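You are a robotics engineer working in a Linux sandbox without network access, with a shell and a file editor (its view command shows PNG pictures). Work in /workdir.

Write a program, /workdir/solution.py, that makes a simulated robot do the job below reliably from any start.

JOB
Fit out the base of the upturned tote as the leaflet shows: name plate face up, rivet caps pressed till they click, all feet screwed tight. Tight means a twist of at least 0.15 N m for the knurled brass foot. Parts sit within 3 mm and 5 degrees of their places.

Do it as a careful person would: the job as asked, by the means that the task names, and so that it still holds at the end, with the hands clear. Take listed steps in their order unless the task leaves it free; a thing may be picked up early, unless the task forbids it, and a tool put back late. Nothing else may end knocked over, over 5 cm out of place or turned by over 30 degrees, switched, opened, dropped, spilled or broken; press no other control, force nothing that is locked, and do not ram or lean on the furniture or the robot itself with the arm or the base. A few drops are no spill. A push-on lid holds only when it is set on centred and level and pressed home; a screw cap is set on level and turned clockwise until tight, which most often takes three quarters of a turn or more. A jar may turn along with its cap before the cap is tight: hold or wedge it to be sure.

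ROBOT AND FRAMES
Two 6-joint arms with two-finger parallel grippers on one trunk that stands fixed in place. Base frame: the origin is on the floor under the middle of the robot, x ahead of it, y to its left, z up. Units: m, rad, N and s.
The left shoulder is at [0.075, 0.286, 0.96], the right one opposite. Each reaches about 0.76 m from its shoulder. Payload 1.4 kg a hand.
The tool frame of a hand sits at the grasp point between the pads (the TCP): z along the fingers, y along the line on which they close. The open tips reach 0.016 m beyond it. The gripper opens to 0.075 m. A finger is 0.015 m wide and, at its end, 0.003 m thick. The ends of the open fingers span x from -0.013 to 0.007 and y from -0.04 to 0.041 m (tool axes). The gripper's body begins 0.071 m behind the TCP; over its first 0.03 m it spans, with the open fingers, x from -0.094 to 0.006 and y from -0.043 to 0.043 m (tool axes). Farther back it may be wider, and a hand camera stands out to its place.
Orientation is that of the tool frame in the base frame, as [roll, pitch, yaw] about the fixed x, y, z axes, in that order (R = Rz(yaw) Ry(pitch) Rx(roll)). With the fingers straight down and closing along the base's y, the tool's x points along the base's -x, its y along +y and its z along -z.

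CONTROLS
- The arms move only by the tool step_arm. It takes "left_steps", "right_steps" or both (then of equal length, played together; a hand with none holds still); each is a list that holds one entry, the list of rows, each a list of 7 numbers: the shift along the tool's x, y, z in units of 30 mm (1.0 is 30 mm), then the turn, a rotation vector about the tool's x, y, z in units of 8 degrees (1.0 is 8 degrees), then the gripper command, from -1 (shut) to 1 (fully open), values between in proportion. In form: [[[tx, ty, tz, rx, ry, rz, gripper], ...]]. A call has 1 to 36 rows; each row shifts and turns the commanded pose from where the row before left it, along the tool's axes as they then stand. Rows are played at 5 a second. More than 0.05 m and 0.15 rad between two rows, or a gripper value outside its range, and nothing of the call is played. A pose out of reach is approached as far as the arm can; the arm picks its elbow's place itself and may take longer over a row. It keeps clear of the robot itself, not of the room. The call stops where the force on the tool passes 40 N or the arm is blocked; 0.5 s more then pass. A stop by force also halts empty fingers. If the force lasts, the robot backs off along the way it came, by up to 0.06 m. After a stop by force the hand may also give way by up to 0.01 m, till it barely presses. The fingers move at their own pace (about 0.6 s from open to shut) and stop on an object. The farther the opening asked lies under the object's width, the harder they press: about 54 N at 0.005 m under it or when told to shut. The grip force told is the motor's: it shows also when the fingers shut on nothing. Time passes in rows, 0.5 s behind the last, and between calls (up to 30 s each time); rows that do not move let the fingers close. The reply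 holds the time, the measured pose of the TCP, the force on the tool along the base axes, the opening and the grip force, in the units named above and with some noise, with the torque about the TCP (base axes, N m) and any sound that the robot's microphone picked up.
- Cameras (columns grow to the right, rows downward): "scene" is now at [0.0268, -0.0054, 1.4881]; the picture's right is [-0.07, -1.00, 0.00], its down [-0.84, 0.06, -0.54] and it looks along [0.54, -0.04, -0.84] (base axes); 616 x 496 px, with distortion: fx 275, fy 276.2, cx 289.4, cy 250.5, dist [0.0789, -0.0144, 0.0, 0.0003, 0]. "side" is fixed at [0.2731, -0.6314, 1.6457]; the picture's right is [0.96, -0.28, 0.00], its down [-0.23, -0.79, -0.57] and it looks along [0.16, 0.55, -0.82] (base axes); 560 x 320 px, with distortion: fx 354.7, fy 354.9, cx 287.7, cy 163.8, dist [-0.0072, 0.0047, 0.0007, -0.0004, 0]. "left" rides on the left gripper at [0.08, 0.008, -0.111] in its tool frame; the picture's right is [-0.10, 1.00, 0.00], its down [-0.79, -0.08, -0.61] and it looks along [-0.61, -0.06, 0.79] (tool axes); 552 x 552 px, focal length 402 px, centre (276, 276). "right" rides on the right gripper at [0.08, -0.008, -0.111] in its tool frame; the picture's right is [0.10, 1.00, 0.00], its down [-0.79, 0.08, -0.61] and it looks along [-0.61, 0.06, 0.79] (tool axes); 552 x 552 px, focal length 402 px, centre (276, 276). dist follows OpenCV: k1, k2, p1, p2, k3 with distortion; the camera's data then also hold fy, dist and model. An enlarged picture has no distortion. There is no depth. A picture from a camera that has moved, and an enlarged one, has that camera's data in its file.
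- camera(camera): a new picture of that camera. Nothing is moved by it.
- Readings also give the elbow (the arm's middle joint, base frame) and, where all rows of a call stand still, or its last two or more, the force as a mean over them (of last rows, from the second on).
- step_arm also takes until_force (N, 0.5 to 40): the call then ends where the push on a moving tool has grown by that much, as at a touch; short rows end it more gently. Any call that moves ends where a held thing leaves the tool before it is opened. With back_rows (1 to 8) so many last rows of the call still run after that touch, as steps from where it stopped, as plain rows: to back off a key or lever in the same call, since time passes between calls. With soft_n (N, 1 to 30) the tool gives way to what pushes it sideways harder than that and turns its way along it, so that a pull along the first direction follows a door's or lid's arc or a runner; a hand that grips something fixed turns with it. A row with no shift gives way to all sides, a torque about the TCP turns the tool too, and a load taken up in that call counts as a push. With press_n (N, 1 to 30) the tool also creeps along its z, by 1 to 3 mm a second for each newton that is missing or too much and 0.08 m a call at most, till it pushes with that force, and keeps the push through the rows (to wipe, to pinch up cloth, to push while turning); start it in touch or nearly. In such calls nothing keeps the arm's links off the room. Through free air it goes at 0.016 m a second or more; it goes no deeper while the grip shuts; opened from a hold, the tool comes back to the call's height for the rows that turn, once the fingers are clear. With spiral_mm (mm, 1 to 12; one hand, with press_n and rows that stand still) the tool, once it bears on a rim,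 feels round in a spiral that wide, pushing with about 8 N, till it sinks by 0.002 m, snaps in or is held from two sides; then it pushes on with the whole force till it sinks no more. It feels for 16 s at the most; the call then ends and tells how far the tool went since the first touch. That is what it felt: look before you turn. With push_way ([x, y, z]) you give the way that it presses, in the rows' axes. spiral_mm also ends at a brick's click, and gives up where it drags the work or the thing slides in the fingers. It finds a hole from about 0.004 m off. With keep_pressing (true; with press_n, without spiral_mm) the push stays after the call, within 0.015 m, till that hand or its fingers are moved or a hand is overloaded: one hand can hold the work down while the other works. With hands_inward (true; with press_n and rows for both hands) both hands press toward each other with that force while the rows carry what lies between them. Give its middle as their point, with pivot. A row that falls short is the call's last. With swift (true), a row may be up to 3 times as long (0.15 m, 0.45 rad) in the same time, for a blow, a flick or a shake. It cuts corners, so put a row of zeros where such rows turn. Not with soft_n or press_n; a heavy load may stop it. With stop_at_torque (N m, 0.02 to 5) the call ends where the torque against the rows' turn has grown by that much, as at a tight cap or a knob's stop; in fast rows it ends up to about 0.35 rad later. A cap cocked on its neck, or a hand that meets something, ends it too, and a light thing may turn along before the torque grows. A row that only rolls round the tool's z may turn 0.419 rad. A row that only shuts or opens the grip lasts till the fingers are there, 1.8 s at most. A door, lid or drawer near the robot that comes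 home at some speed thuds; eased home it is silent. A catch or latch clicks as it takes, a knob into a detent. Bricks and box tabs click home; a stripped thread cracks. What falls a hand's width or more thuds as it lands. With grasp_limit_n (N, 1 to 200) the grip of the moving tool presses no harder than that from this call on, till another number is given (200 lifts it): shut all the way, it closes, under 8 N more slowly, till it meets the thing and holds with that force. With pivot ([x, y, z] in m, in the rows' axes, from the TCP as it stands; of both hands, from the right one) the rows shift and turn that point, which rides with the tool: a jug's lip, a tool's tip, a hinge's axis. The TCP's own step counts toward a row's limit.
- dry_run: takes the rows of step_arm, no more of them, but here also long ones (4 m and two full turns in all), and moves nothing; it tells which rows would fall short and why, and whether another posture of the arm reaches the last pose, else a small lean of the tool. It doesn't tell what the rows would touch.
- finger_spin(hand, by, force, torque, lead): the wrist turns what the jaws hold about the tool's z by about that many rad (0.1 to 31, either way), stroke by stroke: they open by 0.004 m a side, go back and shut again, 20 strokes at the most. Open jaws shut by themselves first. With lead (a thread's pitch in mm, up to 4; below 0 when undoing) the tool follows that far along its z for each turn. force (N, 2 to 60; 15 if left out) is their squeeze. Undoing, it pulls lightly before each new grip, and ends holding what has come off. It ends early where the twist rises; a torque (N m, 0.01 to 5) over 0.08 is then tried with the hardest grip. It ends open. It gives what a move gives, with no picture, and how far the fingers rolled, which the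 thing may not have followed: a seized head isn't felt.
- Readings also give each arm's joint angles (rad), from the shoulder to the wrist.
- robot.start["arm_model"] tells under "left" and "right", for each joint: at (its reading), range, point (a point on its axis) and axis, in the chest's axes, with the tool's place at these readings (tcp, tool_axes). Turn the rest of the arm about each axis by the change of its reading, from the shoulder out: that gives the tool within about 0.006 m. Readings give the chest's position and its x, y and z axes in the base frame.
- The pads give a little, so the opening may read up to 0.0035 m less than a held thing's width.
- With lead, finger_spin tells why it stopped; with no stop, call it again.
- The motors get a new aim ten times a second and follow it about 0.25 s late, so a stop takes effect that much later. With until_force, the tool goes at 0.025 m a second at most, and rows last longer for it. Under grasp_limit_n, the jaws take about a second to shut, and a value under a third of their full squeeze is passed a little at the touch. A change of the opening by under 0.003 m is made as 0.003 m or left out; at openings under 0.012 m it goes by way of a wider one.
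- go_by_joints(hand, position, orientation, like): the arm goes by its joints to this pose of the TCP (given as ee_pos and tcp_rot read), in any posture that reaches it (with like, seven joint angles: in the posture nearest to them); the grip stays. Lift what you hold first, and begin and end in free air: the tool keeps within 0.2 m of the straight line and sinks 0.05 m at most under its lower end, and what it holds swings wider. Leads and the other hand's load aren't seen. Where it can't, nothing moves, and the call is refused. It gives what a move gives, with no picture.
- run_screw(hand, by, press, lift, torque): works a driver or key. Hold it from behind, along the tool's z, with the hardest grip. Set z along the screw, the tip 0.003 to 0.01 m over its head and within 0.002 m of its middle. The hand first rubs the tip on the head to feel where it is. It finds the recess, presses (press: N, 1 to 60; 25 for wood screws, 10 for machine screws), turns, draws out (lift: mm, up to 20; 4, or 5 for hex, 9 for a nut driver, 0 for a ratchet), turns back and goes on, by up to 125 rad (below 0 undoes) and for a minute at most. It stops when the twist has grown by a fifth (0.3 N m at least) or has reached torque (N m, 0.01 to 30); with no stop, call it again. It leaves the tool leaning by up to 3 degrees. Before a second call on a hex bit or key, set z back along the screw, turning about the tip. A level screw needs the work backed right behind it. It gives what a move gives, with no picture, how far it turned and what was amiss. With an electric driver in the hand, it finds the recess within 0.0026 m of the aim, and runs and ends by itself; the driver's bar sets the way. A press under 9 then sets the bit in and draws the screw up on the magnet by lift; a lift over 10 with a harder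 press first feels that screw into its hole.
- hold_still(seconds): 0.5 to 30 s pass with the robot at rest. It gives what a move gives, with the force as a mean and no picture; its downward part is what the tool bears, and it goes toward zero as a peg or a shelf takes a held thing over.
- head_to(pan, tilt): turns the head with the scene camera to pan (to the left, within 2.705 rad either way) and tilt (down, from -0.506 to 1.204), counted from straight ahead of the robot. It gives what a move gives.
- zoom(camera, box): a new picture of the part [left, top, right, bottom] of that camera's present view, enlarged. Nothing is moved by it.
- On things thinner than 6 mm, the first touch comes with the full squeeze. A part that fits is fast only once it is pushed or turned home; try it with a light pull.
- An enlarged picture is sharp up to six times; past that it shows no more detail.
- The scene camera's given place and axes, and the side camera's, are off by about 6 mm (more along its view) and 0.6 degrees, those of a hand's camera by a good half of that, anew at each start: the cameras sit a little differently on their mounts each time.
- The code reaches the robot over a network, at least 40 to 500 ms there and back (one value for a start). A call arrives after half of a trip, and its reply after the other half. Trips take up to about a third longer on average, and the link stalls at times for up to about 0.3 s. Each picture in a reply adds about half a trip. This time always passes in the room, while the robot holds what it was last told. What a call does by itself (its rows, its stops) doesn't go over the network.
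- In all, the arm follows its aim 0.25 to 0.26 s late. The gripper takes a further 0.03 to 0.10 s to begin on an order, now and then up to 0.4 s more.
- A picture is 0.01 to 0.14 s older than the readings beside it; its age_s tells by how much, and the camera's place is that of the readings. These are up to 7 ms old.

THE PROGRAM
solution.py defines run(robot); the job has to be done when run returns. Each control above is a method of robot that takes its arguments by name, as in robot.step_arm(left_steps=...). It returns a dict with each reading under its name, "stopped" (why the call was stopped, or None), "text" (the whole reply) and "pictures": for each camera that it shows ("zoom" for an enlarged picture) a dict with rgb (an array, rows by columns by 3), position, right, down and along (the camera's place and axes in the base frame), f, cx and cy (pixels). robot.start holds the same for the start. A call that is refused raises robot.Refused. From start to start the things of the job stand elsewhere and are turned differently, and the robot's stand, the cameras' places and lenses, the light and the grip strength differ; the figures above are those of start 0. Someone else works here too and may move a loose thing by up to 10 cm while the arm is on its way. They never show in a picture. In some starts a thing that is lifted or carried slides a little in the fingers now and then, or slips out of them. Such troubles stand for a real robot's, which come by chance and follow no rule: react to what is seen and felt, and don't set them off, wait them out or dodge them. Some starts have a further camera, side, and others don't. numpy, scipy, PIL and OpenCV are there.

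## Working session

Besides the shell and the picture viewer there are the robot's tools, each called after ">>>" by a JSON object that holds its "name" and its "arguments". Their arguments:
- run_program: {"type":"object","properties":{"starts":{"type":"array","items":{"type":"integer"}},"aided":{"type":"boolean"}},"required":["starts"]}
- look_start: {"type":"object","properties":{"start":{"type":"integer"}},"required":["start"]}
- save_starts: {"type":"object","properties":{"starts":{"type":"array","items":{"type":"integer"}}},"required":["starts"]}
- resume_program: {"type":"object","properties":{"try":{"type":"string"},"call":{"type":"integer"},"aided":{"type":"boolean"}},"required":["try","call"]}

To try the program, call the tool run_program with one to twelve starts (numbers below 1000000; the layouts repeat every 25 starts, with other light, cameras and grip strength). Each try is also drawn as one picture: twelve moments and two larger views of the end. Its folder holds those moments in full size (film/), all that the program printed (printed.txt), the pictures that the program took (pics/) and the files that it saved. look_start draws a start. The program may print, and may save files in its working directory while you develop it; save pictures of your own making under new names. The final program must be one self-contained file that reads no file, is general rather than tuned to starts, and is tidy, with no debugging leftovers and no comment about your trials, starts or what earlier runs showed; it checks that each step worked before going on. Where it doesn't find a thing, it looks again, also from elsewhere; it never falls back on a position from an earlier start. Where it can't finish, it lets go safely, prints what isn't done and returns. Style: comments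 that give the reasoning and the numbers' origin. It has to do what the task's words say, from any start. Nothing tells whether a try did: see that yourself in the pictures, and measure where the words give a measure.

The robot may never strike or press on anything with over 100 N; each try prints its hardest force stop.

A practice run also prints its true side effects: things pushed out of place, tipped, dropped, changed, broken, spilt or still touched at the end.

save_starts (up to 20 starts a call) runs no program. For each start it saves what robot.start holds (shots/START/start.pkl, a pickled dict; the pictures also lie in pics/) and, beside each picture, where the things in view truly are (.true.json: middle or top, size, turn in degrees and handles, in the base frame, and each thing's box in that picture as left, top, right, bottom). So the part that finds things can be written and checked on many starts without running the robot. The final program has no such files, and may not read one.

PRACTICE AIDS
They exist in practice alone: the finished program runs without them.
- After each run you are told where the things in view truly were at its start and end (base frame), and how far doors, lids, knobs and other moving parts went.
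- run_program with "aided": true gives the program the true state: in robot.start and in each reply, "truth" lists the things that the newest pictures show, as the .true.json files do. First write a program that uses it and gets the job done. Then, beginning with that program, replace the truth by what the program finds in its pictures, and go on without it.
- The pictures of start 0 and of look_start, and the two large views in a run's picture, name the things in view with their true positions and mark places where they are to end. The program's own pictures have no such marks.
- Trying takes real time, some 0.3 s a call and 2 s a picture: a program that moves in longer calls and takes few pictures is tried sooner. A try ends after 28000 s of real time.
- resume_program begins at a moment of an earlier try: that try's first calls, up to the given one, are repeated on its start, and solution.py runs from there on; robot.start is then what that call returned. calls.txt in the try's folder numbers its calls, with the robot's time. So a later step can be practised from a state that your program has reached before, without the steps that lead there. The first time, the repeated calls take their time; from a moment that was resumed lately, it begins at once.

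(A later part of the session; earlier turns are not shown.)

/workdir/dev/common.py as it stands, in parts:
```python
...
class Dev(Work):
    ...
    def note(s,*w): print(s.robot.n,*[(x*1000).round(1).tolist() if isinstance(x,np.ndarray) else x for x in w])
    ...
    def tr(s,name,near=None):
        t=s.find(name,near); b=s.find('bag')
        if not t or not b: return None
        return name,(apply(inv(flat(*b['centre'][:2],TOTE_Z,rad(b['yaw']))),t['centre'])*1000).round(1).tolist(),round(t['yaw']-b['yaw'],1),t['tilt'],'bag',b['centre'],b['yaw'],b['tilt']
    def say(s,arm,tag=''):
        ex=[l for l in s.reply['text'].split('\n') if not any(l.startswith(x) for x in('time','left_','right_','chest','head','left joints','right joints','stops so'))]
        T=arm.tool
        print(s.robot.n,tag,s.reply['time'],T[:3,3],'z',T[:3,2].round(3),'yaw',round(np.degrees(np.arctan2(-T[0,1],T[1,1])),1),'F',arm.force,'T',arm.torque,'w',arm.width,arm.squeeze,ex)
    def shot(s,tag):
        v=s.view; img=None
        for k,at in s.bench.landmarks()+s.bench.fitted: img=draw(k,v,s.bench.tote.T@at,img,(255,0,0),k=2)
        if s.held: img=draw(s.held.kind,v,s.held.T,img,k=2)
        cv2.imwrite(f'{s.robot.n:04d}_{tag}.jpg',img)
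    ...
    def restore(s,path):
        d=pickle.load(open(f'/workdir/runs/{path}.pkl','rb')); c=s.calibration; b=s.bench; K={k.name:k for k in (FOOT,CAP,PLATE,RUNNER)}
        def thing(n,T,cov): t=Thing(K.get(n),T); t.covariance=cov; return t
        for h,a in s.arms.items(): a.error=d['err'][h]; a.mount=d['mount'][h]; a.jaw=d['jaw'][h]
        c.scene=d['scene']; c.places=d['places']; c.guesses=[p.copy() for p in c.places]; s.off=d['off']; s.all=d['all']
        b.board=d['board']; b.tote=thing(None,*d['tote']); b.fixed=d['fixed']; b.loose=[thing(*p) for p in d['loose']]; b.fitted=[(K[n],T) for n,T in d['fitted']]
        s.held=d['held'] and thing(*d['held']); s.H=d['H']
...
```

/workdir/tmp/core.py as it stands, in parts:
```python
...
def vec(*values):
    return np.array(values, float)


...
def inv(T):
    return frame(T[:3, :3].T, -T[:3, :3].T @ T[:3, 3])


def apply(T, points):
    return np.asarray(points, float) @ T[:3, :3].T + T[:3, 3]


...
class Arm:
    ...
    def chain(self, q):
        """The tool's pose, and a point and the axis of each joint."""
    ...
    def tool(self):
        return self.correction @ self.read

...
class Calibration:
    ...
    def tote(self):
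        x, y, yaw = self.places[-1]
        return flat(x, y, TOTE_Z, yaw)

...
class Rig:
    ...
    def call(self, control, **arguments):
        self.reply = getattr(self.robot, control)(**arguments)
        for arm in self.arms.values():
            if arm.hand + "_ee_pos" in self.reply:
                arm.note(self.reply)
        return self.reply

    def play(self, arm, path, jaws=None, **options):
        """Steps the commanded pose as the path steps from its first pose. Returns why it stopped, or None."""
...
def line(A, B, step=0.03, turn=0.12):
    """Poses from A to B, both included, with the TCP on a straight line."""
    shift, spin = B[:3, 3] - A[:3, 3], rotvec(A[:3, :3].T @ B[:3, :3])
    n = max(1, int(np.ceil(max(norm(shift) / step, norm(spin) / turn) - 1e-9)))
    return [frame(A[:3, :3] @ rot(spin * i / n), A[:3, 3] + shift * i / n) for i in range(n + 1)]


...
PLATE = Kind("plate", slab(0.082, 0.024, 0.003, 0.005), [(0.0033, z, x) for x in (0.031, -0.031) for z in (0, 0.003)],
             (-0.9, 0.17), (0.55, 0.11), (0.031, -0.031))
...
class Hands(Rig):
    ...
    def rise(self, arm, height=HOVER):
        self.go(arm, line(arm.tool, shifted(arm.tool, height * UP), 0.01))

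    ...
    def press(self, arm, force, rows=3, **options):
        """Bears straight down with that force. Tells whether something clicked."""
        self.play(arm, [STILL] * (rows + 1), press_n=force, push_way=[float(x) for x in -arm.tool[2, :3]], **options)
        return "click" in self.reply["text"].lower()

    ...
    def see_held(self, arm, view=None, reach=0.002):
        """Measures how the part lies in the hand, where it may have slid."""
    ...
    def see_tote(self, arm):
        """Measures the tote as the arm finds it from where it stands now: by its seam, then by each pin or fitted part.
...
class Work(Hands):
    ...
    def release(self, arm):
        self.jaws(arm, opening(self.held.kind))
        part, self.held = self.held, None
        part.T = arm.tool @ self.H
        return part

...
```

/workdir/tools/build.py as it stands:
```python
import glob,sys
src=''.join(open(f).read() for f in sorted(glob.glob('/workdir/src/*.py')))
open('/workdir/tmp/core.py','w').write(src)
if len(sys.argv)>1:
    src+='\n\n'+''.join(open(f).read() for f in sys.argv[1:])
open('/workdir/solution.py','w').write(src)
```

```bash
cd /workdir; cut -c1-200 runs/020_start6/printed.txt
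```

```text
time: 150.3
left_ee_pos: [0.213, 0.2564, 1.007]
left_tcp_rot: [-3.131, -0.011, -3.131]
left_wrist_force: [-0.1, -0.6, 0.6]
left_mean force: [0.31, -0.34, 0.23]
left_torque: [0.0, 0.03, 0.01]
left_width: 0.0751
left_grasp_force: 0.0
left_joint angles: [0.206, -0.257, 0.0, 1.943, 1.464, 1.559, 0.216]
left_elbow: [0.014, 0.31, 1.2149]
right_ee_pos: [0.4212, -0.0615, 0.9193]
right_tcp_rot: [3.112, 0.106, -1.688]
right_wrist_force: [-1.4, -1.0, -2.1]
right_mean force: [-1.01, -0.79, -1.1]
right_torque: [0.05, 0.02, 0.06]
right_width: 0.0228
right_grasp_force: 39.6
right_joint angles: [0.62, 0.738, 0.0, 1.042, 1.311, 1.473, -0.831]
right_elbow: [0.2209, -0.1849, 1.1549]
chest position: [0.0, 0.0, 0.96]
chest axes: [[1.0, 0.0, 0.0], [0.0, 1.0, 0.0], [0.0, 0.0, 1.0]]
head pan, tilt: [-0.209, 1.082]
[1. 0. 0.] | [1.7 1.1 2.3] [1.8 1.2 2.3] [ 6. -8.  1.] [ 35.5  42.3  59.1  75.2  84.4 -47.7] [-1.7 -1.3 -1.4]
[2. 0. 0.] | [2.9 0.  3.4] [2.7 1.2 4. ] [  8. -11.  -1.] [ 35.5  42.4  58.6  75.4  84.4 -47.7] [-2.3 -1.7 -1.4]
[3. 0. 0.] | [2.7 1.3 4. ] [2.7 1.3 4.1] [  8. -11.  -1.] [ 35.5  42.4  58.6  75.4  84.4 -47.7] [-2.2 -1.7 -1.2]
[4. 0. 0.] | [3.6 1.4 3.8] [3.6 1.5 3.9] [  8. -11.  -1.] [ 35.4  42.6  58.2  75.5  84.4 -47.7] [-2.4 -1.6 -1.5]
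[3. 0. 0.] | [3.5 1.9 4.2] [3.5 2.  4.2] [  8. -11.   1.] [ 35.5  42.7  58.   75.7  84.4 -47.7] [-0.9 -0.5 -0.8]
[2. 0. 0.] | [3.3 2.4 4. ] [3.4 2.2 4.1] [  8. -11.   1.] [ 35.5  42.7  58.   75.7  84.4 -47.7] [-1.  -0.9 -0.7]
[1. 0. 0.] | [3.  2.1 4. ] [3.  2.1 3.9] [ 7. -9.  1.] [ 35.5  42.7  58.2  75.7  84.4 -47.7] [2.  1.2 0.1]
[0. 0. 0.] | [1.  1.8 1.4] [0.8 1.3 1.6] [ 2. -2.  2.] [ 35.6  42.6  58.8  75.6  84.4 -47.6] [2.7 1.8 0.3]
[-1.  0.  0.] | [-0.3  0.9  1. ] [-0.4  0.9  0.9] [ 2. -2.  2.] [ 35.7  42.3  59.4  75.3  84.4 -47.5] [3.  1.6 0.1]
[-2.  0.  0.] | [-0.4  0.9  0.9] [-0.4  0.9  0.9] [ 2. -2.  2.] [ 35.7  42.3  59.4  75.3  84.4 -47.5] [2.6 1.4 0.2]
[-1.  0.  0.] | [-0.4  0.8  0.8] [-0.4  0.9  0.9] [ 1. -2.  2.] [ 35.7  42.3  59.4  75.3  84.4 -47.5] [ 0.8  0.2 -0.2]
[0. 0. 0.] | [0.2 1.1 2.1] [0.3 1.1 2.2] [ 4. -3.  1.] [ 35.6  42.3  59.2  75.4  84.4 -47.5] [-1.5 -1.2 -1.2]
[0. 1. 0.] | [0.1 1.5 2.1] [0.2 1.5 2.2] [ 4. -3.  2.] [ 35.7  42.3  59.2  75.4  84.4 -47.5] [-0.8 -1.  -1.3]
[0. 2. 0.] | [1.7 2.9 3.5] [1.6 3.1 3.7] [  8. -10.   1.] [ 35.7  42.5  58.5  75.5  84.4 -47.5] [-2.2 -1.9 -1.4]
[0. 3. 0.] | [2.  4.  3.9] [2.1 3.9 4.2] [  8. -11.   1.] [ 35.8  42.6  58.2  75.5  84.4 -47.4] [-2.1 -2.  -1.4]
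[0. 4. 0.] | [2.5 4.3 4. ] [2.5 4.6 4.2] [  8. -11.   1.] [ 35.8  42.8  57.9  75.6  84.4 -47.4] [-2.4 -1.9 -1.1]
[0. 3. 0.] | [2.4 4.7 4.3] [2.4 4.7 4.3] [ 10. -11.   1.] [ 35.8  42.8  57.9  75.6  84.4 -47.4] [-0.6 -1.1 -0.8]
[0. 2. 0.] | [2.5 4.6 4.4] [2.4 4.6 4.3] [  8. -12.   1.] [ 35.8  42.8  57.9  75.6  84.4 -47.4] [1.4 0.7 0.3]
[0. 1. 0.] | [1.1 3.1 2.7] [1.  3.1 2.6] [ 3. -5.  1.] [ 35.8  42.7  58.4  75.6  84.4 -47.4] [ 2.2  1.3 -0.1]
[0. 0. 0.] | [0.9 1.8 2.1] [0.7 1.8 2. ] [ 2. -3. -0.] [ 35.7  42.6  58.7  75.6  84.4 -47.4] [ 2.6  1.8 -0. ]
[ 0. -1.  0.] | [-0.1  2.4  1.1] [0.8 1.3 1.3] [ 2. -2. -0.] [ 35.6  42.6  58.9  75.5  84.4 -47.5] [ 1.5  1.2 -0.1]
[ 0. -2.  0.] | [-0.1  0.3  0.6] [-0.2  0.3  0.5] [ 1. -2. -0.] [ 35.6  42.3  59.6  75.2  84.4 -47.5] [2.4 1.9 0.2]
[ 0. -1.  0.] | [-0.3  0.3  0.5] [-0.2  0.3  0.6] [ 1. -2. -0.] [ 35.6  42.3  59.6  75.2  84.4 -47.5] [-0.3  0.3 -0.8]
[0. 0. 0.] | [-0.1  1.8  1.4] [0.  1.8 1.5] [ 3. -5.  1.] [ 35.7  42.3  59.3  75.2  84.4 -47.5] [-1.3 -1.2 -1.2]
[0. 0. 1.] | [0.9 1.9 2.4] [0.9 1.9 2.5] [ 5. -7.  2.] [ 35.7  42.3  59.1  75.3  84.4 -47.5] [-1.6 -1.4 -1.4]
[0. 0. 2.] | [0.6 2.1 3.4] [0.6 2.2 3.3] [ 5. -7.  2.] [ 35.7  42.3  58.9  75.4  84.4 -47.5] [ 0.1  0.  -0.9]
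[0. 0. 3.] | [0.6 2.2 3.3] [0.6 2.2 3.3] [ 5. -7.  2.] [ 35.7  42.3  58.9  75.4  84.4 -47.5] [-0.  -0.1 -1. ]
[0. 0. 4.] | [-0.3  2.2  4.8] [0.2 1.9 4.6] [ 3. -5.  1.] [ 35.7  42.3  58.7  75.8  84.4 -47.5] [-1.2 -1.  -1.3]
[0. 0. 3.] | [0.5 1.7 4.4] [0.5 1.7 4.5] [ 5. -7.  1.] [ 35.7  42.3  58.7  75.7  84.4 -47.5] [ 0.8  0.5 -0.4]
[0. 0. 2.] | [0.5 1.7 4.5] [0.5 1.6 4.5] [ 5. -7.  1.] [ 35.7  42.3  58.7  75.7  84.4 -47.5] [ 0.5  0.4 -0.3]
[0. 0. 1.] | [0.6 1.9 4.4] [0.6 1.8 4.4] [ 5. -7.  1.] [ 35.7  42.3  58.7  75.7  84.4 -47.5] [ 0.5  0.5 -0.2]
[0. 0. 0.] | [0.  2.  1.9] [0.  1.9 1.8] [ 3. -5.  1.] [ 35.8  42.3  59.3  75.2  84.4 -47.5] [1.9 1.2 0.4]
[ 0.  0. -1.] | [0.3 2.  1.7] [0.3 2.  1.7] [ 5. -8.  2.] [ 35.7  42.3  59.3  75.1  84.4 -47.5] [ 0.1 -0.1 -0.4]
[ 0.  0. -2.] | [0.8 2.2 1.2] [0.7 2.1 1.1] [ 5. -8.  2.] [ 35.7  42.3  59.4  74.9  84.4 -47.5] [1.3 0.9 0.1]
[ 0.  0. -1.] | [0.  2.4 0.9] [0.5 1.7 0.9] [ 5. -8.  1.] [ 35.7  42.3  59.5  74.9  84.4 -47.5] [-0.9 -0.6 -1.2]
[0. 0. 0.] | [0.6 1.6 1. ] [0.3 2.1 1. ] [ 5. -8.  1.] [ 35.7  42.3  59.5  74.9  84.4 -47.5] [ 0.9  0.5 -0.4]
[ 0.  0. 10.] | [ 0.7  2.2 11.8] [ 0.8  2.2 11.9] [  7. -12.   1.] [ 35.7  42.2  57.   77.2  84.4 -47.5] [-1.8 -1.5 -1.4]
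[0. 0. 0.] | [0.9 2.3 3.9] [0.9 2.3 3.8] [  5. -10.   1.] [ 35.7  42.3  58.8  75.5  84.4 -47.5] [0.8 0.6 0.3]
[ 0.  0. 10.] | [ 1.9  2.4 13.5] [ 1.8  2.8 13.3] [  8. -13.   1.] [ 35.7  42.5  56.3  77.5  84.4 -47.5] [-1.8 -1.  -1.2]
[0. 0. 0.] | [1.  2.  3.1] [1.  2.  3.1] [ 3. -5.  1.] [ 35.7  42.5  58.6  75.7  84.4 -47.5] [1.6 1.2 0. ]
[ 0.  0. 10.] | [ 1.6  2.8 13.4] [ 1.7  2.8 13.5] [  8. -13.   1.] [ 35.7  42.5  56.3  77.5  84.4 -47.5] [ 0.1 -0.  -0.3]
[0. 0. 0.] | [1.  2.6 3.4] [0.9 2.6 3.4] [ 5. -8.  1.] [ 35.8  42.5  58.6  75.6  84.4 -47.5] [1.4 0.6 0.3]
[ 0.  0. -2.] | [1.2 2.6 2.3] [ 5. -8.  1.] [ 35.7  42.5  58.8  75.3  84.4 -47.5] [0.7 1.3 0.2]
[ 0.  0. -4.] | [ 0.8  2.6 -0.8] [ 3. -6.  1.] [ 35.8  42.5  59.5  74.7  84.4 -47.5] [1.8 1.6 0.5]
[ 0.  0. -6.] | [-0.2  1.8 -5.9] [-0. -2.  2.] [ 35.8  42.5  60.7  73.8  84.4 -47.5] [3.5 2.3 0.3]
[ 0.  0. -8.] | [ 0.6  1.  -7.9] [-0. -2.  1.] [ 35.6  42.5  61.1  73.4  84.4 -47.5] [ 2.3  2.6 -0.1]
[  0.   0. -10.] | [ 0.7  1.9 -8.9] [ 2. -4.  1.] [ 35.7  42.5  61.3  73.   84.4 -47.5] [2.3 1.2 0.7]
[  0.   0. -12.] | [  0.6   2.1 -10.2] [ 2. -4.  1.] [ 35.7  42.5  61.6  72.7  84.4 -47.5] [ 2.4  2.2 -0.6]
[  0.   0. -14.] | [  1.7   2.3 -11. ] [ 5. -8.  0.] [ 35.7  42.5  61.8  72.3  84.4 -47.5] [2.2 1.5 0.9]
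[  0.   0. -16.] | [  1.3   3.3 -11.6] [  5. -10.   1.] [ 35.8  42.5  62.   72.1  84.4 -47.4] [6.3 4.3 0.8]
```

```bash
cd /workdir; cat > dev/t8.py <<'E'
def run(robot):
    s=Dev(robot); n=6 if abs(robot.start['right_ee_pos'][0]-0.42)<0.03 else 0
    s.restore(f'018_start{n}/state'); a=s.arms['right']; a.jaw=0; b=s.bench
    L=pickle.load(open(f'/workdir/runs/018_start{n}/log.pkl','rb')); l=[l for l in L if l['n']<=(93 if n else 83)][-1]
    s.held=b.loose.pop(0); s.H=l['H']; s.held.T=a.tool@s.H; s.held.covariance*=0.1
    def rel():
        s.see_held(a,s.see_tote(a)); s.note('rel',apply(inv(b.tote.T)@s.held.T,PLATE.holes)); print(s.tr('plate')); s.shot('p')
    rel()
    s.press(a,8,spiral_mm=4); s.say(a,'spiral'); rel()
    s.release(a); s.rise(a); s.see_tote(a); print(s.tr('plate')); s.shot('p')
E
python3 tools/build.py dev/common.py dev/t8.py
```

```text
(no output)
```

>>> {"name": "resume_program", "arguments": {"try": "runs/018_start6", "call": 92, "aided": true}}

```text
start 6: the program ran to its end; ended at 169 s after 8 calls; force stops 0; side effects: none; picture: runs/021_start6/film.png
truly, at the start (base frame, m): upturned tote bag middle [0.422, -0.066, 0.818], turned -95.0 degrees; leather runner middle [0.438, 0.208, 0.759], turned -95.0 degrees; leather runner middle [0.504, 0.203, 0.759], turned -95.0 degrees; brass name plate middle [0.458, -0.295, 0.758], turned -95.0 degrees; rivet cap middle [0.277, -0.255, 0.754], turned 58.0 degrees; rivet cap middle [0.373, -0.359, 0.754], turned 152.0 degrees; knurled brass foot middle [0.3, 0.144, 0.757], turned -100.0 degrees; knurled brass foot middle [0.293, 0.272, 0.757], turned 9.0 degrees; knurled brass foot middle [0.549, -0.019, 0.757], turned 49.0 degrees; knurled brass foot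 middle [0.288, -0.364, 0.757], turned -153.0 degrees; tote job board middle [0.404, -0.045, 0.748], turned -95.0 degrees
truly, at the end (base frame, m): upturned tote bag middle [0.423, -0.066, 0.818], turned -95.0 degrees; leather runner middle [0.438, 0.208, 0.759], turned -95.0 degrees; leather runner middle [0.504, 0.203, 0.759], turned -95.0 degrees; brass name plate middle [0.422, -0.067, 0.875], turned -95.0 degrees; rivet cap middle [0.277, -0.255, 0.754], turned 58.0 degrees; rivet cap middle [0.373, -0.359, 0.754], turned 152.0 degrees; knurled brass foot middle [0.3, 0.144, 0.757], turned -100.0 degrees; knurled brass foot middle [0.293, 0.272, 0.757], turned 9.0 degrees; knurled brass foot middle [0.549, -0.019, 0.757], turned 49.0 degrees; knurled brass foot middle [0.288, -0.364, 0.757], turned -153.0 degrees; tote job board middle [0.404, -0.045, 0.748], turned -95.0 degrees; tote leaflet middle [0.742, -0.001, 0.873], turned -85.0 degrees
3 rel [[29.1, 1.5, 8.6], [-32.9, 1.4, 8.9]]
('plate', [-1.2, 1.9, 9.5], 0.0, 0, 'bag', [0.422, -0.066, 0.818], -95.0, 0)
4 spiral 165.7 [ 0.4153 -0.0568  0.8906] z [ 0.003  0.073 -0.997] yaw 86.5 F [0.91 0.77 7.62] T [-0.01  0.01  0.01] w 0.0228 39.4 ['the right tool went since the first touch: [-0.0021, -0.0016, -0.0082]', 'stopped in row 3 (right hand): it sank and bears again, or is held from two sides; the commanded pose is now the measured one']
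5 rel [[31.0, -0.4, 0.5], [-31.0, -0.2, 0.4]]
('plate', [1.1, -0.9, 1.5], 0.0, 1, 'bag', [0.423, -0.066, 0.818], -95.0, 0)
('plate', [1.1, -0.9, 0.5], 0.0, 0, 'bag', [0.423, -0.066, 0.818], -95.0, 0)
```

>>> {"name": "resume_program", "arguments": {"try": "runs/018_start0", "call": 82, "aided": true}}

```text
start 0: the program crashed; ended at 164 s after 5 calls; force stops 0; side effects: ft plate is still touched; picture: runs/022_start0/film.png
truly, at the start (base frame, m): upturned tote bag middle [0.546, -0.061, 0.818], turned 11.0 degrees; leather runner middle [0.5, 0.167, 0.759], turned -93.0 degrees; leather runner middle [0.566, 0.164, 0.759], turned -93.0 degrees; brass name plate middle [0.539, -0.335, 0.758], turned -93.0 degrees; rivet cap middle [0.503, -0.25, 0.754], turned -39.0 degrees; rivet cap middle [0.497, -0.442, 0.754], turned 101.0 degrees; knurled brass foot middle [0.303, 0.128, 0.748], turned -172.0 degrees; knurled brass foot middle [0.333, -0.077, 0.757], turned 146.0 degrees; knurled brass foot middle [0.313, -0.142, 0.752], turned -161.0 degrees; knurled brass foot middle [0.475, -0.211, 0.757], turned 61.0 degrees; tote job board middle [0.476, -0.087, 0.748], turned -93.0 degrees
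truly, at the end (base frame, m): upturned tote bag middle [0.546, -0.061, 0.818], turned 11.0 degrees; leather runner middle [0.5, 0.167, 0.759], turned -93.0 degrees; leather runner middle [0.566, 0.164, 0.759], turned -93.0 degrees; brass name plate middle [0.552, -0.059, 0.885], turned 10.0 degrees; rivet cap middle [0.503, -0.25, 0.754], turned -39.0 degrees; rivet cap middle [0.497, -0.442, 0.754], turned 101.0 degrees; knurled brass foot middle [0.303, 0.128, 0.748], turned -172.0 degrees; knurled brass foot middle [0.333, -0.077, 0.757], turned 146.0 degrees; knurled brass foot middle [0.313, -0.142, 0.752], turned -162.0 degrees; knurled brass foot middle [0.475, -0.211, 0.757], turned 61.0 degrees; tote job board middle [0.476, -0.087, 0.748], turned -93.0 degrees; tote leaflet middle [0.858, -0.082, 0.873], turned -88.0 degrees
3 rel [[32.6, 0.7, 9.5], [-29.4, 0.2, 9.5]]
('plate', [3.1, 0.4, 9.5], 0.0, 0, 'bag', [0.546, -0.061, 0.818], 11.0, 0)
4 spiral 164.0 [ 0.5375 -0.0574  0.8932] z [ 0.632  0.151 -0.761] yaw 10.5 F [0.76 0.28 8.55] T [-0.12  0.1   0.18] w 0.0229 32.8 ['the right tool went since the first touch: [0.0001, 0.0, -0.0023]']
Traceback (most recent call last):
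  File "solution.py", line 1294, in run
    s.press(a,8,spiral_mm=4); s.say(a,'spiral'); rel()
                                                 ~~~^^
  File "solution.py", line 1292, in rel
    s.see_held(a,s.see_tote(a)); s.note('rel',apply(inv(b.tote.T)@s.held.T,PLATE.holes)); print(s.tr('plate')); s.shot('p')
    ~~~~~~~~~~^^^^^^^^^^^^^^^^^
  File "solution.py", line 1062, in see_held
    raise Trouble(f"the {kind.name} cannot be made out in the hand")
<run_path>.Trouble: the plate cannot be made out in the hand
```

```bash
cd /workdir; cat > dev/t9.py <<'E'
def run(robot):
    s=Dev(robot); s.restore('018_start6/state'); a=s.arms['right']; a.jaw=0
    q0=a.q.copy(); c=q0.copy(); D=[]
    T,P,A=a.chain(q0); J=np.vstack([np.cross(A,T[:3,3]-P).T,A.T]); K=vec(80,80,80,40,10,10)
    for W in ([0,0,-6,0,0,0],[0,0,-12,0,0,0],[0,0,-20,0,0,0],[5,0,-20,0,0,0],[-5,0,-20,0,0,0],[0,5,-20,0,0,0],[0,-5,-20,0,0,0],[0,0,-20,0,0,.4],[0,0,-20,0,0,-.4],[0,0,-20,0.3,0,0],[0,0,-20,0,0.3,0],[0,0,-10,0,0,0],[0,0,-3,0,0,0]):
        n=q0+J.T@vec(*W)/K
        s.play(a,line(a.chain(c)[0],a.chain(n)[0],0.005,0.03)); c=n; s.call('hold_still',seconds=1)
        T,P,A=a.chain(a.q); Jn=np.vstack([np.cross(A,a.read[:3,3]-P).T,A.T]); tau=-Jn.T@np.r_[a.force,a.torque]
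        print(W,a.force.round(1),a.torque,(c-a.q).round(4),tau.round(2),(a.read[:3,3]*1000).round(1)); D.append((c-a.q,tau))
    D=np.array(D); print([np.polyfit(D[:,0,j],D[:,1,j],1).round(2) for j in range(6)])
E
python3 tools/build.py dev/common.py dev/t9.py
```

```text
(no output)
```

>>> {"name": "resume_program", "arguments": {"try": "runs/021_start6", "call": 96}}

```text
start 6: the program ran to its end; ended at 208 s after 28 calls; force stops 0; side effects: ft bag is still touched; ft plate is still touched; picture: runs/023_start6/film.png
truly, at the start (base frame, m): upturned tote bag middle [0.422, -0.066, 0.818], turned -95.0 degrees; leather runner middle [0.438, 0.208, 0.759], turned -95.0 degrees; leather runner middle [0.504, 0.203, 0.759], turned -95.0 degrees; brass name plate middle [0.458, -0.295, 0.758], turned -95.0 degrees; rivet cap middle [0.277, -0.255, 0.754], turned 58.0 degrees; rivet cap middle [0.373, -0.359, 0.754], turned 152.0 degrees; knurled brass foot middle [0.3, 0.144, 0.757], turned -100.0 degrees; knurled brass foot middle [0.293, 0.272, 0.757], turned 9.0 degrees; knurled brass foot middle [0.549, -0.019, 0.757], turned 49.0 degrees; knurled brass foot middle [0.288, -0.364, 0.757], turned -153.0 degrees; tote job board middle [0.404, -0.045, 0.748], turned -95.0 degrees
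truly, at the end (base frame, m): upturned tote bag middle [0.422, -0.066, 0.818], turned -95.0 degrees; leather runner middle [0.438, 0.208, 0.759], turned -95.0 degrees; leather runner middle [0.503, 0.203, 0.759], turned -95.0 degrees; brass name plate middle [0.422, -0.067, 0.876], turned -95.0 degrees; rivet cap middle [0.277, -0.255, 0.754], turned 58.0 degrees; rivet cap middle [0.373, -0.359, 0.754], turned 152.0 degrees; knurled brass foot middle [0.3, 0.144, 0.757], turned -100.0 degrees; knurled brass foot middle [0.293, 0.272, 0.757], turned 9.0 degrees; knurled brass foot middle [0.549, -0.019, 0.757], turned 49.0 degrees; knurled brass foot middle [0.288, -0.364, 0.757], turned -153.0 degrees; tote job board middle [0.404, -0.045, 0.748], turned -95.0 degrees; tote leaflet middle [0.742, -0.001, 0.873], turned -85.0 degrees
[0, 0, -6, 0, 0, 0] [-1.8 -1.   5.2] [0.02 0.01 0.02] [ 0.      0.0258  0.0227 -0.0032 -0.0097 -0.0003] [-0.09  1.97  0.66 -0.59 -0.03 -0.06] [420.2 -62.6 890. ]
[0, 0, -12, 0, 0, 0] [ 1.5  1.1 11.7] [-0.06  0.14 -0.02] [-0.002   0.0566  0.0365 -0.0044 -0.0185 -0.0006] [-0.    4.8   3.11  0.13 -0.17  0.02] [419.8 -62.  889.2]
[0, 0, -20, 0, 0, 0] [-1.8 -1.  16.9] [ 0.03 -0.19 -0.04] [ 0.      0.0867  0.0711 -0.0153 -0.0328 -0.0011] [-0.05  6.96  3.57 -0.62 -0.33 -0.11] [419.9 -62.6 887.8]
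[5, 0, -20, 0, 0, 0] [-4.4  0.2 16.4] [ 0.03 -0.18 -0.04] [-0.0128  0.0832  0.0596 -0.04    0.0109 -0.0199] [-1.08  6.67  3.09 -0.95  0.08 -0.23] [421.4 -64.1 887.8]
[-5, 0, -20, 0, 0, 0] [ 2.  -1.3 19.8] [-0.17  0.12  0.1 ] [ 0.0098  0.0992  0.0707  0.0195 -0.0795  0.0188] [ 0.86  7.98  4.67 -0.32 -0.77  0.16] [417.8 -60.8 887.6]
[0, 5, -20, 0, 0, 0] [-0.1 -3.5 17.6] [-0.18 -0.09  0.  ] [ 0.0155  0.0882  0.0564 -0.0281 -0.0975 -0.0004] [ 1.23  7.04  3.52 -0.84 -0.97  0.  ] [418.4 -59.7 887.8]
[0, -5, -20, 0, 0, 0] [ 0.1  4.  19.5] [-0.08  0.13  0.03] [-0.0205  0.0932  0.0739  0.0075  0.026  -0.0057] [-1.44  8.03  5.04  0.09  0.18 -0.02] [420.9 -64.9 887.7]
[0, 0, -20, 0, 0, 0.4] [-2.2 -1.3 17.4] [ 0.   -0.18 -0.16] [ 0.      0.0857  0.0741 -0.0213 -0.0373 -0.0238] [ 0.1   7.1   3.53 -0.77 -0.39 -0.25] [419.3 -61.7 887.6]
[0, 0, -20, 0, 0, -0.4] [ 1.4  1.5 18.6] [-0.18  0.07  0.19] [-0.005   0.0867  0.0731 -0.0153 -0.0353  0.0207] [-0.39  7.61  4.72  0.01 -0.36  0.22] [420.3 -63.2 887.5]
[0, 0, -20, 0.3, 0, 0] [ 2.2  1.7 19.1] [-0.29  0.12  0.  ] [ 0.      0.0905  0.062  -0.0127 -0.0591 -0.01  ] [-0.09  7.76  4.94  0.09 -0.48  0.06] [420.1 -62.7 887.7]
[0, 0, -20, 0, 0.3, 0] [ 1.1  1.  19.6] [-0.16  0.04 -0.03] [-0.002   0.0938  0.0692 -0.0042 -0.0522 -0.0029] [-0.06  8.04  4.85 -0.11 -0.42 -0.01] [419.3 -61.9 887.6]
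[0, 0, -10, 0, 0, 0] [-1.2 -0.9  9.4] [-0.03  0.09  0.03] [-0.002   0.0444  0.0346 -0.0066 -0.0179 -0.0045] [ 0.01  3.66  1.71 -0.62 -0.14 -0.04] [419.8 -62.7 889.3]
[0, 0, -3, 0, 0, 0] [-1.  -0.3  2.3] [ 0.   -0.01  0.  ] [-0.002   0.0104  0.0159 -0.0061 -0.0074 -0.0042] [-0.14  0.87  0.27 -0.28  0.01 -0.04] [420.5 -62.5 890.6]
[array([76.93,  0.04]), array([84.11, -0.07]), array([69.97, -0.51]), array([14.78, -0.22]), array([9.41, 0.01]), array([9.4, 0. ])]
```

```bash
cd /workdir && ls && wc -l src/* dev/* tools/* && cat src/a_geom.py src/b_dims.py
```

```text
__pycache__
dev
lib.py
pics
runs
shots
solution.py
src
start0
tmp
tools
   77 src/a_geom.py
   20 src/b_dims.py
  154 src/c_view.py
  198 src/d_arm.py
   54 src/e_rig.py
  108 src/f_move.py
  172 src/g_parts.py
  169 src/h_bench.py
  141 src/i_hands.py
   78 src/j_work.py
  112 dev/common.py
   23 dev/db.py
   26 dev/t1.py
   25 dev/t2.py
   19 dev/t3.py
   29 dev/t4.py
   24 dev/t5.py
   18 dev/t6.py
   14 dev/t7.py
   10 dev/t8.py
   10 dev/t9.py
    6 tools/build.py
   15 tools/mont.py
   10 tools/tab.py
 1512 total
import functools
import itertools

import cv2
import numpy as np
from scipy.optimize import least_squares
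from scipy.spatial.transform import Rotation

HANDS = ("left", "right")
UP = np.array([0.0, 0.0, 1.0])
rad = np.radians


def vec(*values):
    return np.array(values, float)


def norm(v):
    return float(np.linalg.norm(v))


def unit(v):
    return np.asarray(v, float) / np.linalg.norm(v)


def rot(rotvec):
    return cv2.Rodrigues(np.asarray(rotvec, float))[0]


def rot_z(angle):
    return rot([0.0, 0.0, angle])


def rotvec(R):
    return Rotation.from_matrix(R).as_rotvec()


def frame(R=None, p=(0.0, 0.0, 0.0)):
    T = np.eye(4)
    if R is not None:
        T[:3, :3] = R
    T[:3, 3] = p
    return T


def flat(x, y, z, yaw):
    """A level frame."""
    return frame(rot_z(yaw), (x, y, z))


def inv(T):
    return frame(T[:3, :3].T, -T[:3, :3].T @ T[:3, 3])


def apply(T, points):
    return np.asarray(points, float) @ T[:3, :3].T + T[:3, 3]


def nudge(x):
    """The small motion of a 6-vector: shift, then rotation vector."""
    return frame(rot(x[3:6]), x[:3])


def unnudge(T):
    return np.r_[T[:3, 3], rotvec(T[:3, :3])]


def shifted(T, by):
    return frame(T[:3, :3], T[:3, 3] + by)


def heading(T):
    return float(np.arctan2(T[1, 0], T[0, 0]))


def wrap(angle, period=2 * np.pi):
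    return (angle + period / 2) % period - period / 2


# ---------------------------------------------------------------------------------------------------------------
# Sizes of the bench, the kit and the hand (m), measured in enlarged pictures. Where things stand is always looked up.
# ---------------------------------------------------------------------------------------------------------------
TABLE_Z = 0.740
BOARD_Z = 0.749
REST_Z = 0.757                      # top of the slats on which the plate and the runners wait
TOTE_Z = 0.8745                     # leather face of the tote; the tote's frame lies in its middle, x along its length
BOARD_HALF = vec(0.370, 0.150)
TOTE_HALF = vec(0.120, 0.060)
PLINTH_HALF = vec(0.135, 0.078)     # the wooden plate under the tote
STITCH_HALF = vec(0.1142, 0.0545)   # the white seam round the leather face
STUDS = [vec(x, y, 0.0) for x in (0.086, -0.086) for y in (0.037, -0.037)]
POSTS = [vec(x, 0.0, 0.0) for x in (0.031, -0.031)]

JAW_OPEN = 0.075
TIP_Z = 0.016                       # the fingers end this far beyond the TCP
TIP_CORNER = vec(0.007, 0.0016, 0.0135)  # corner of a fingertip nearest to the camera; y counts from the pad's face
DOWN = np.diag([-1.0, 1.0, -1.0])   # fingers down, camera on the robot's side
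```

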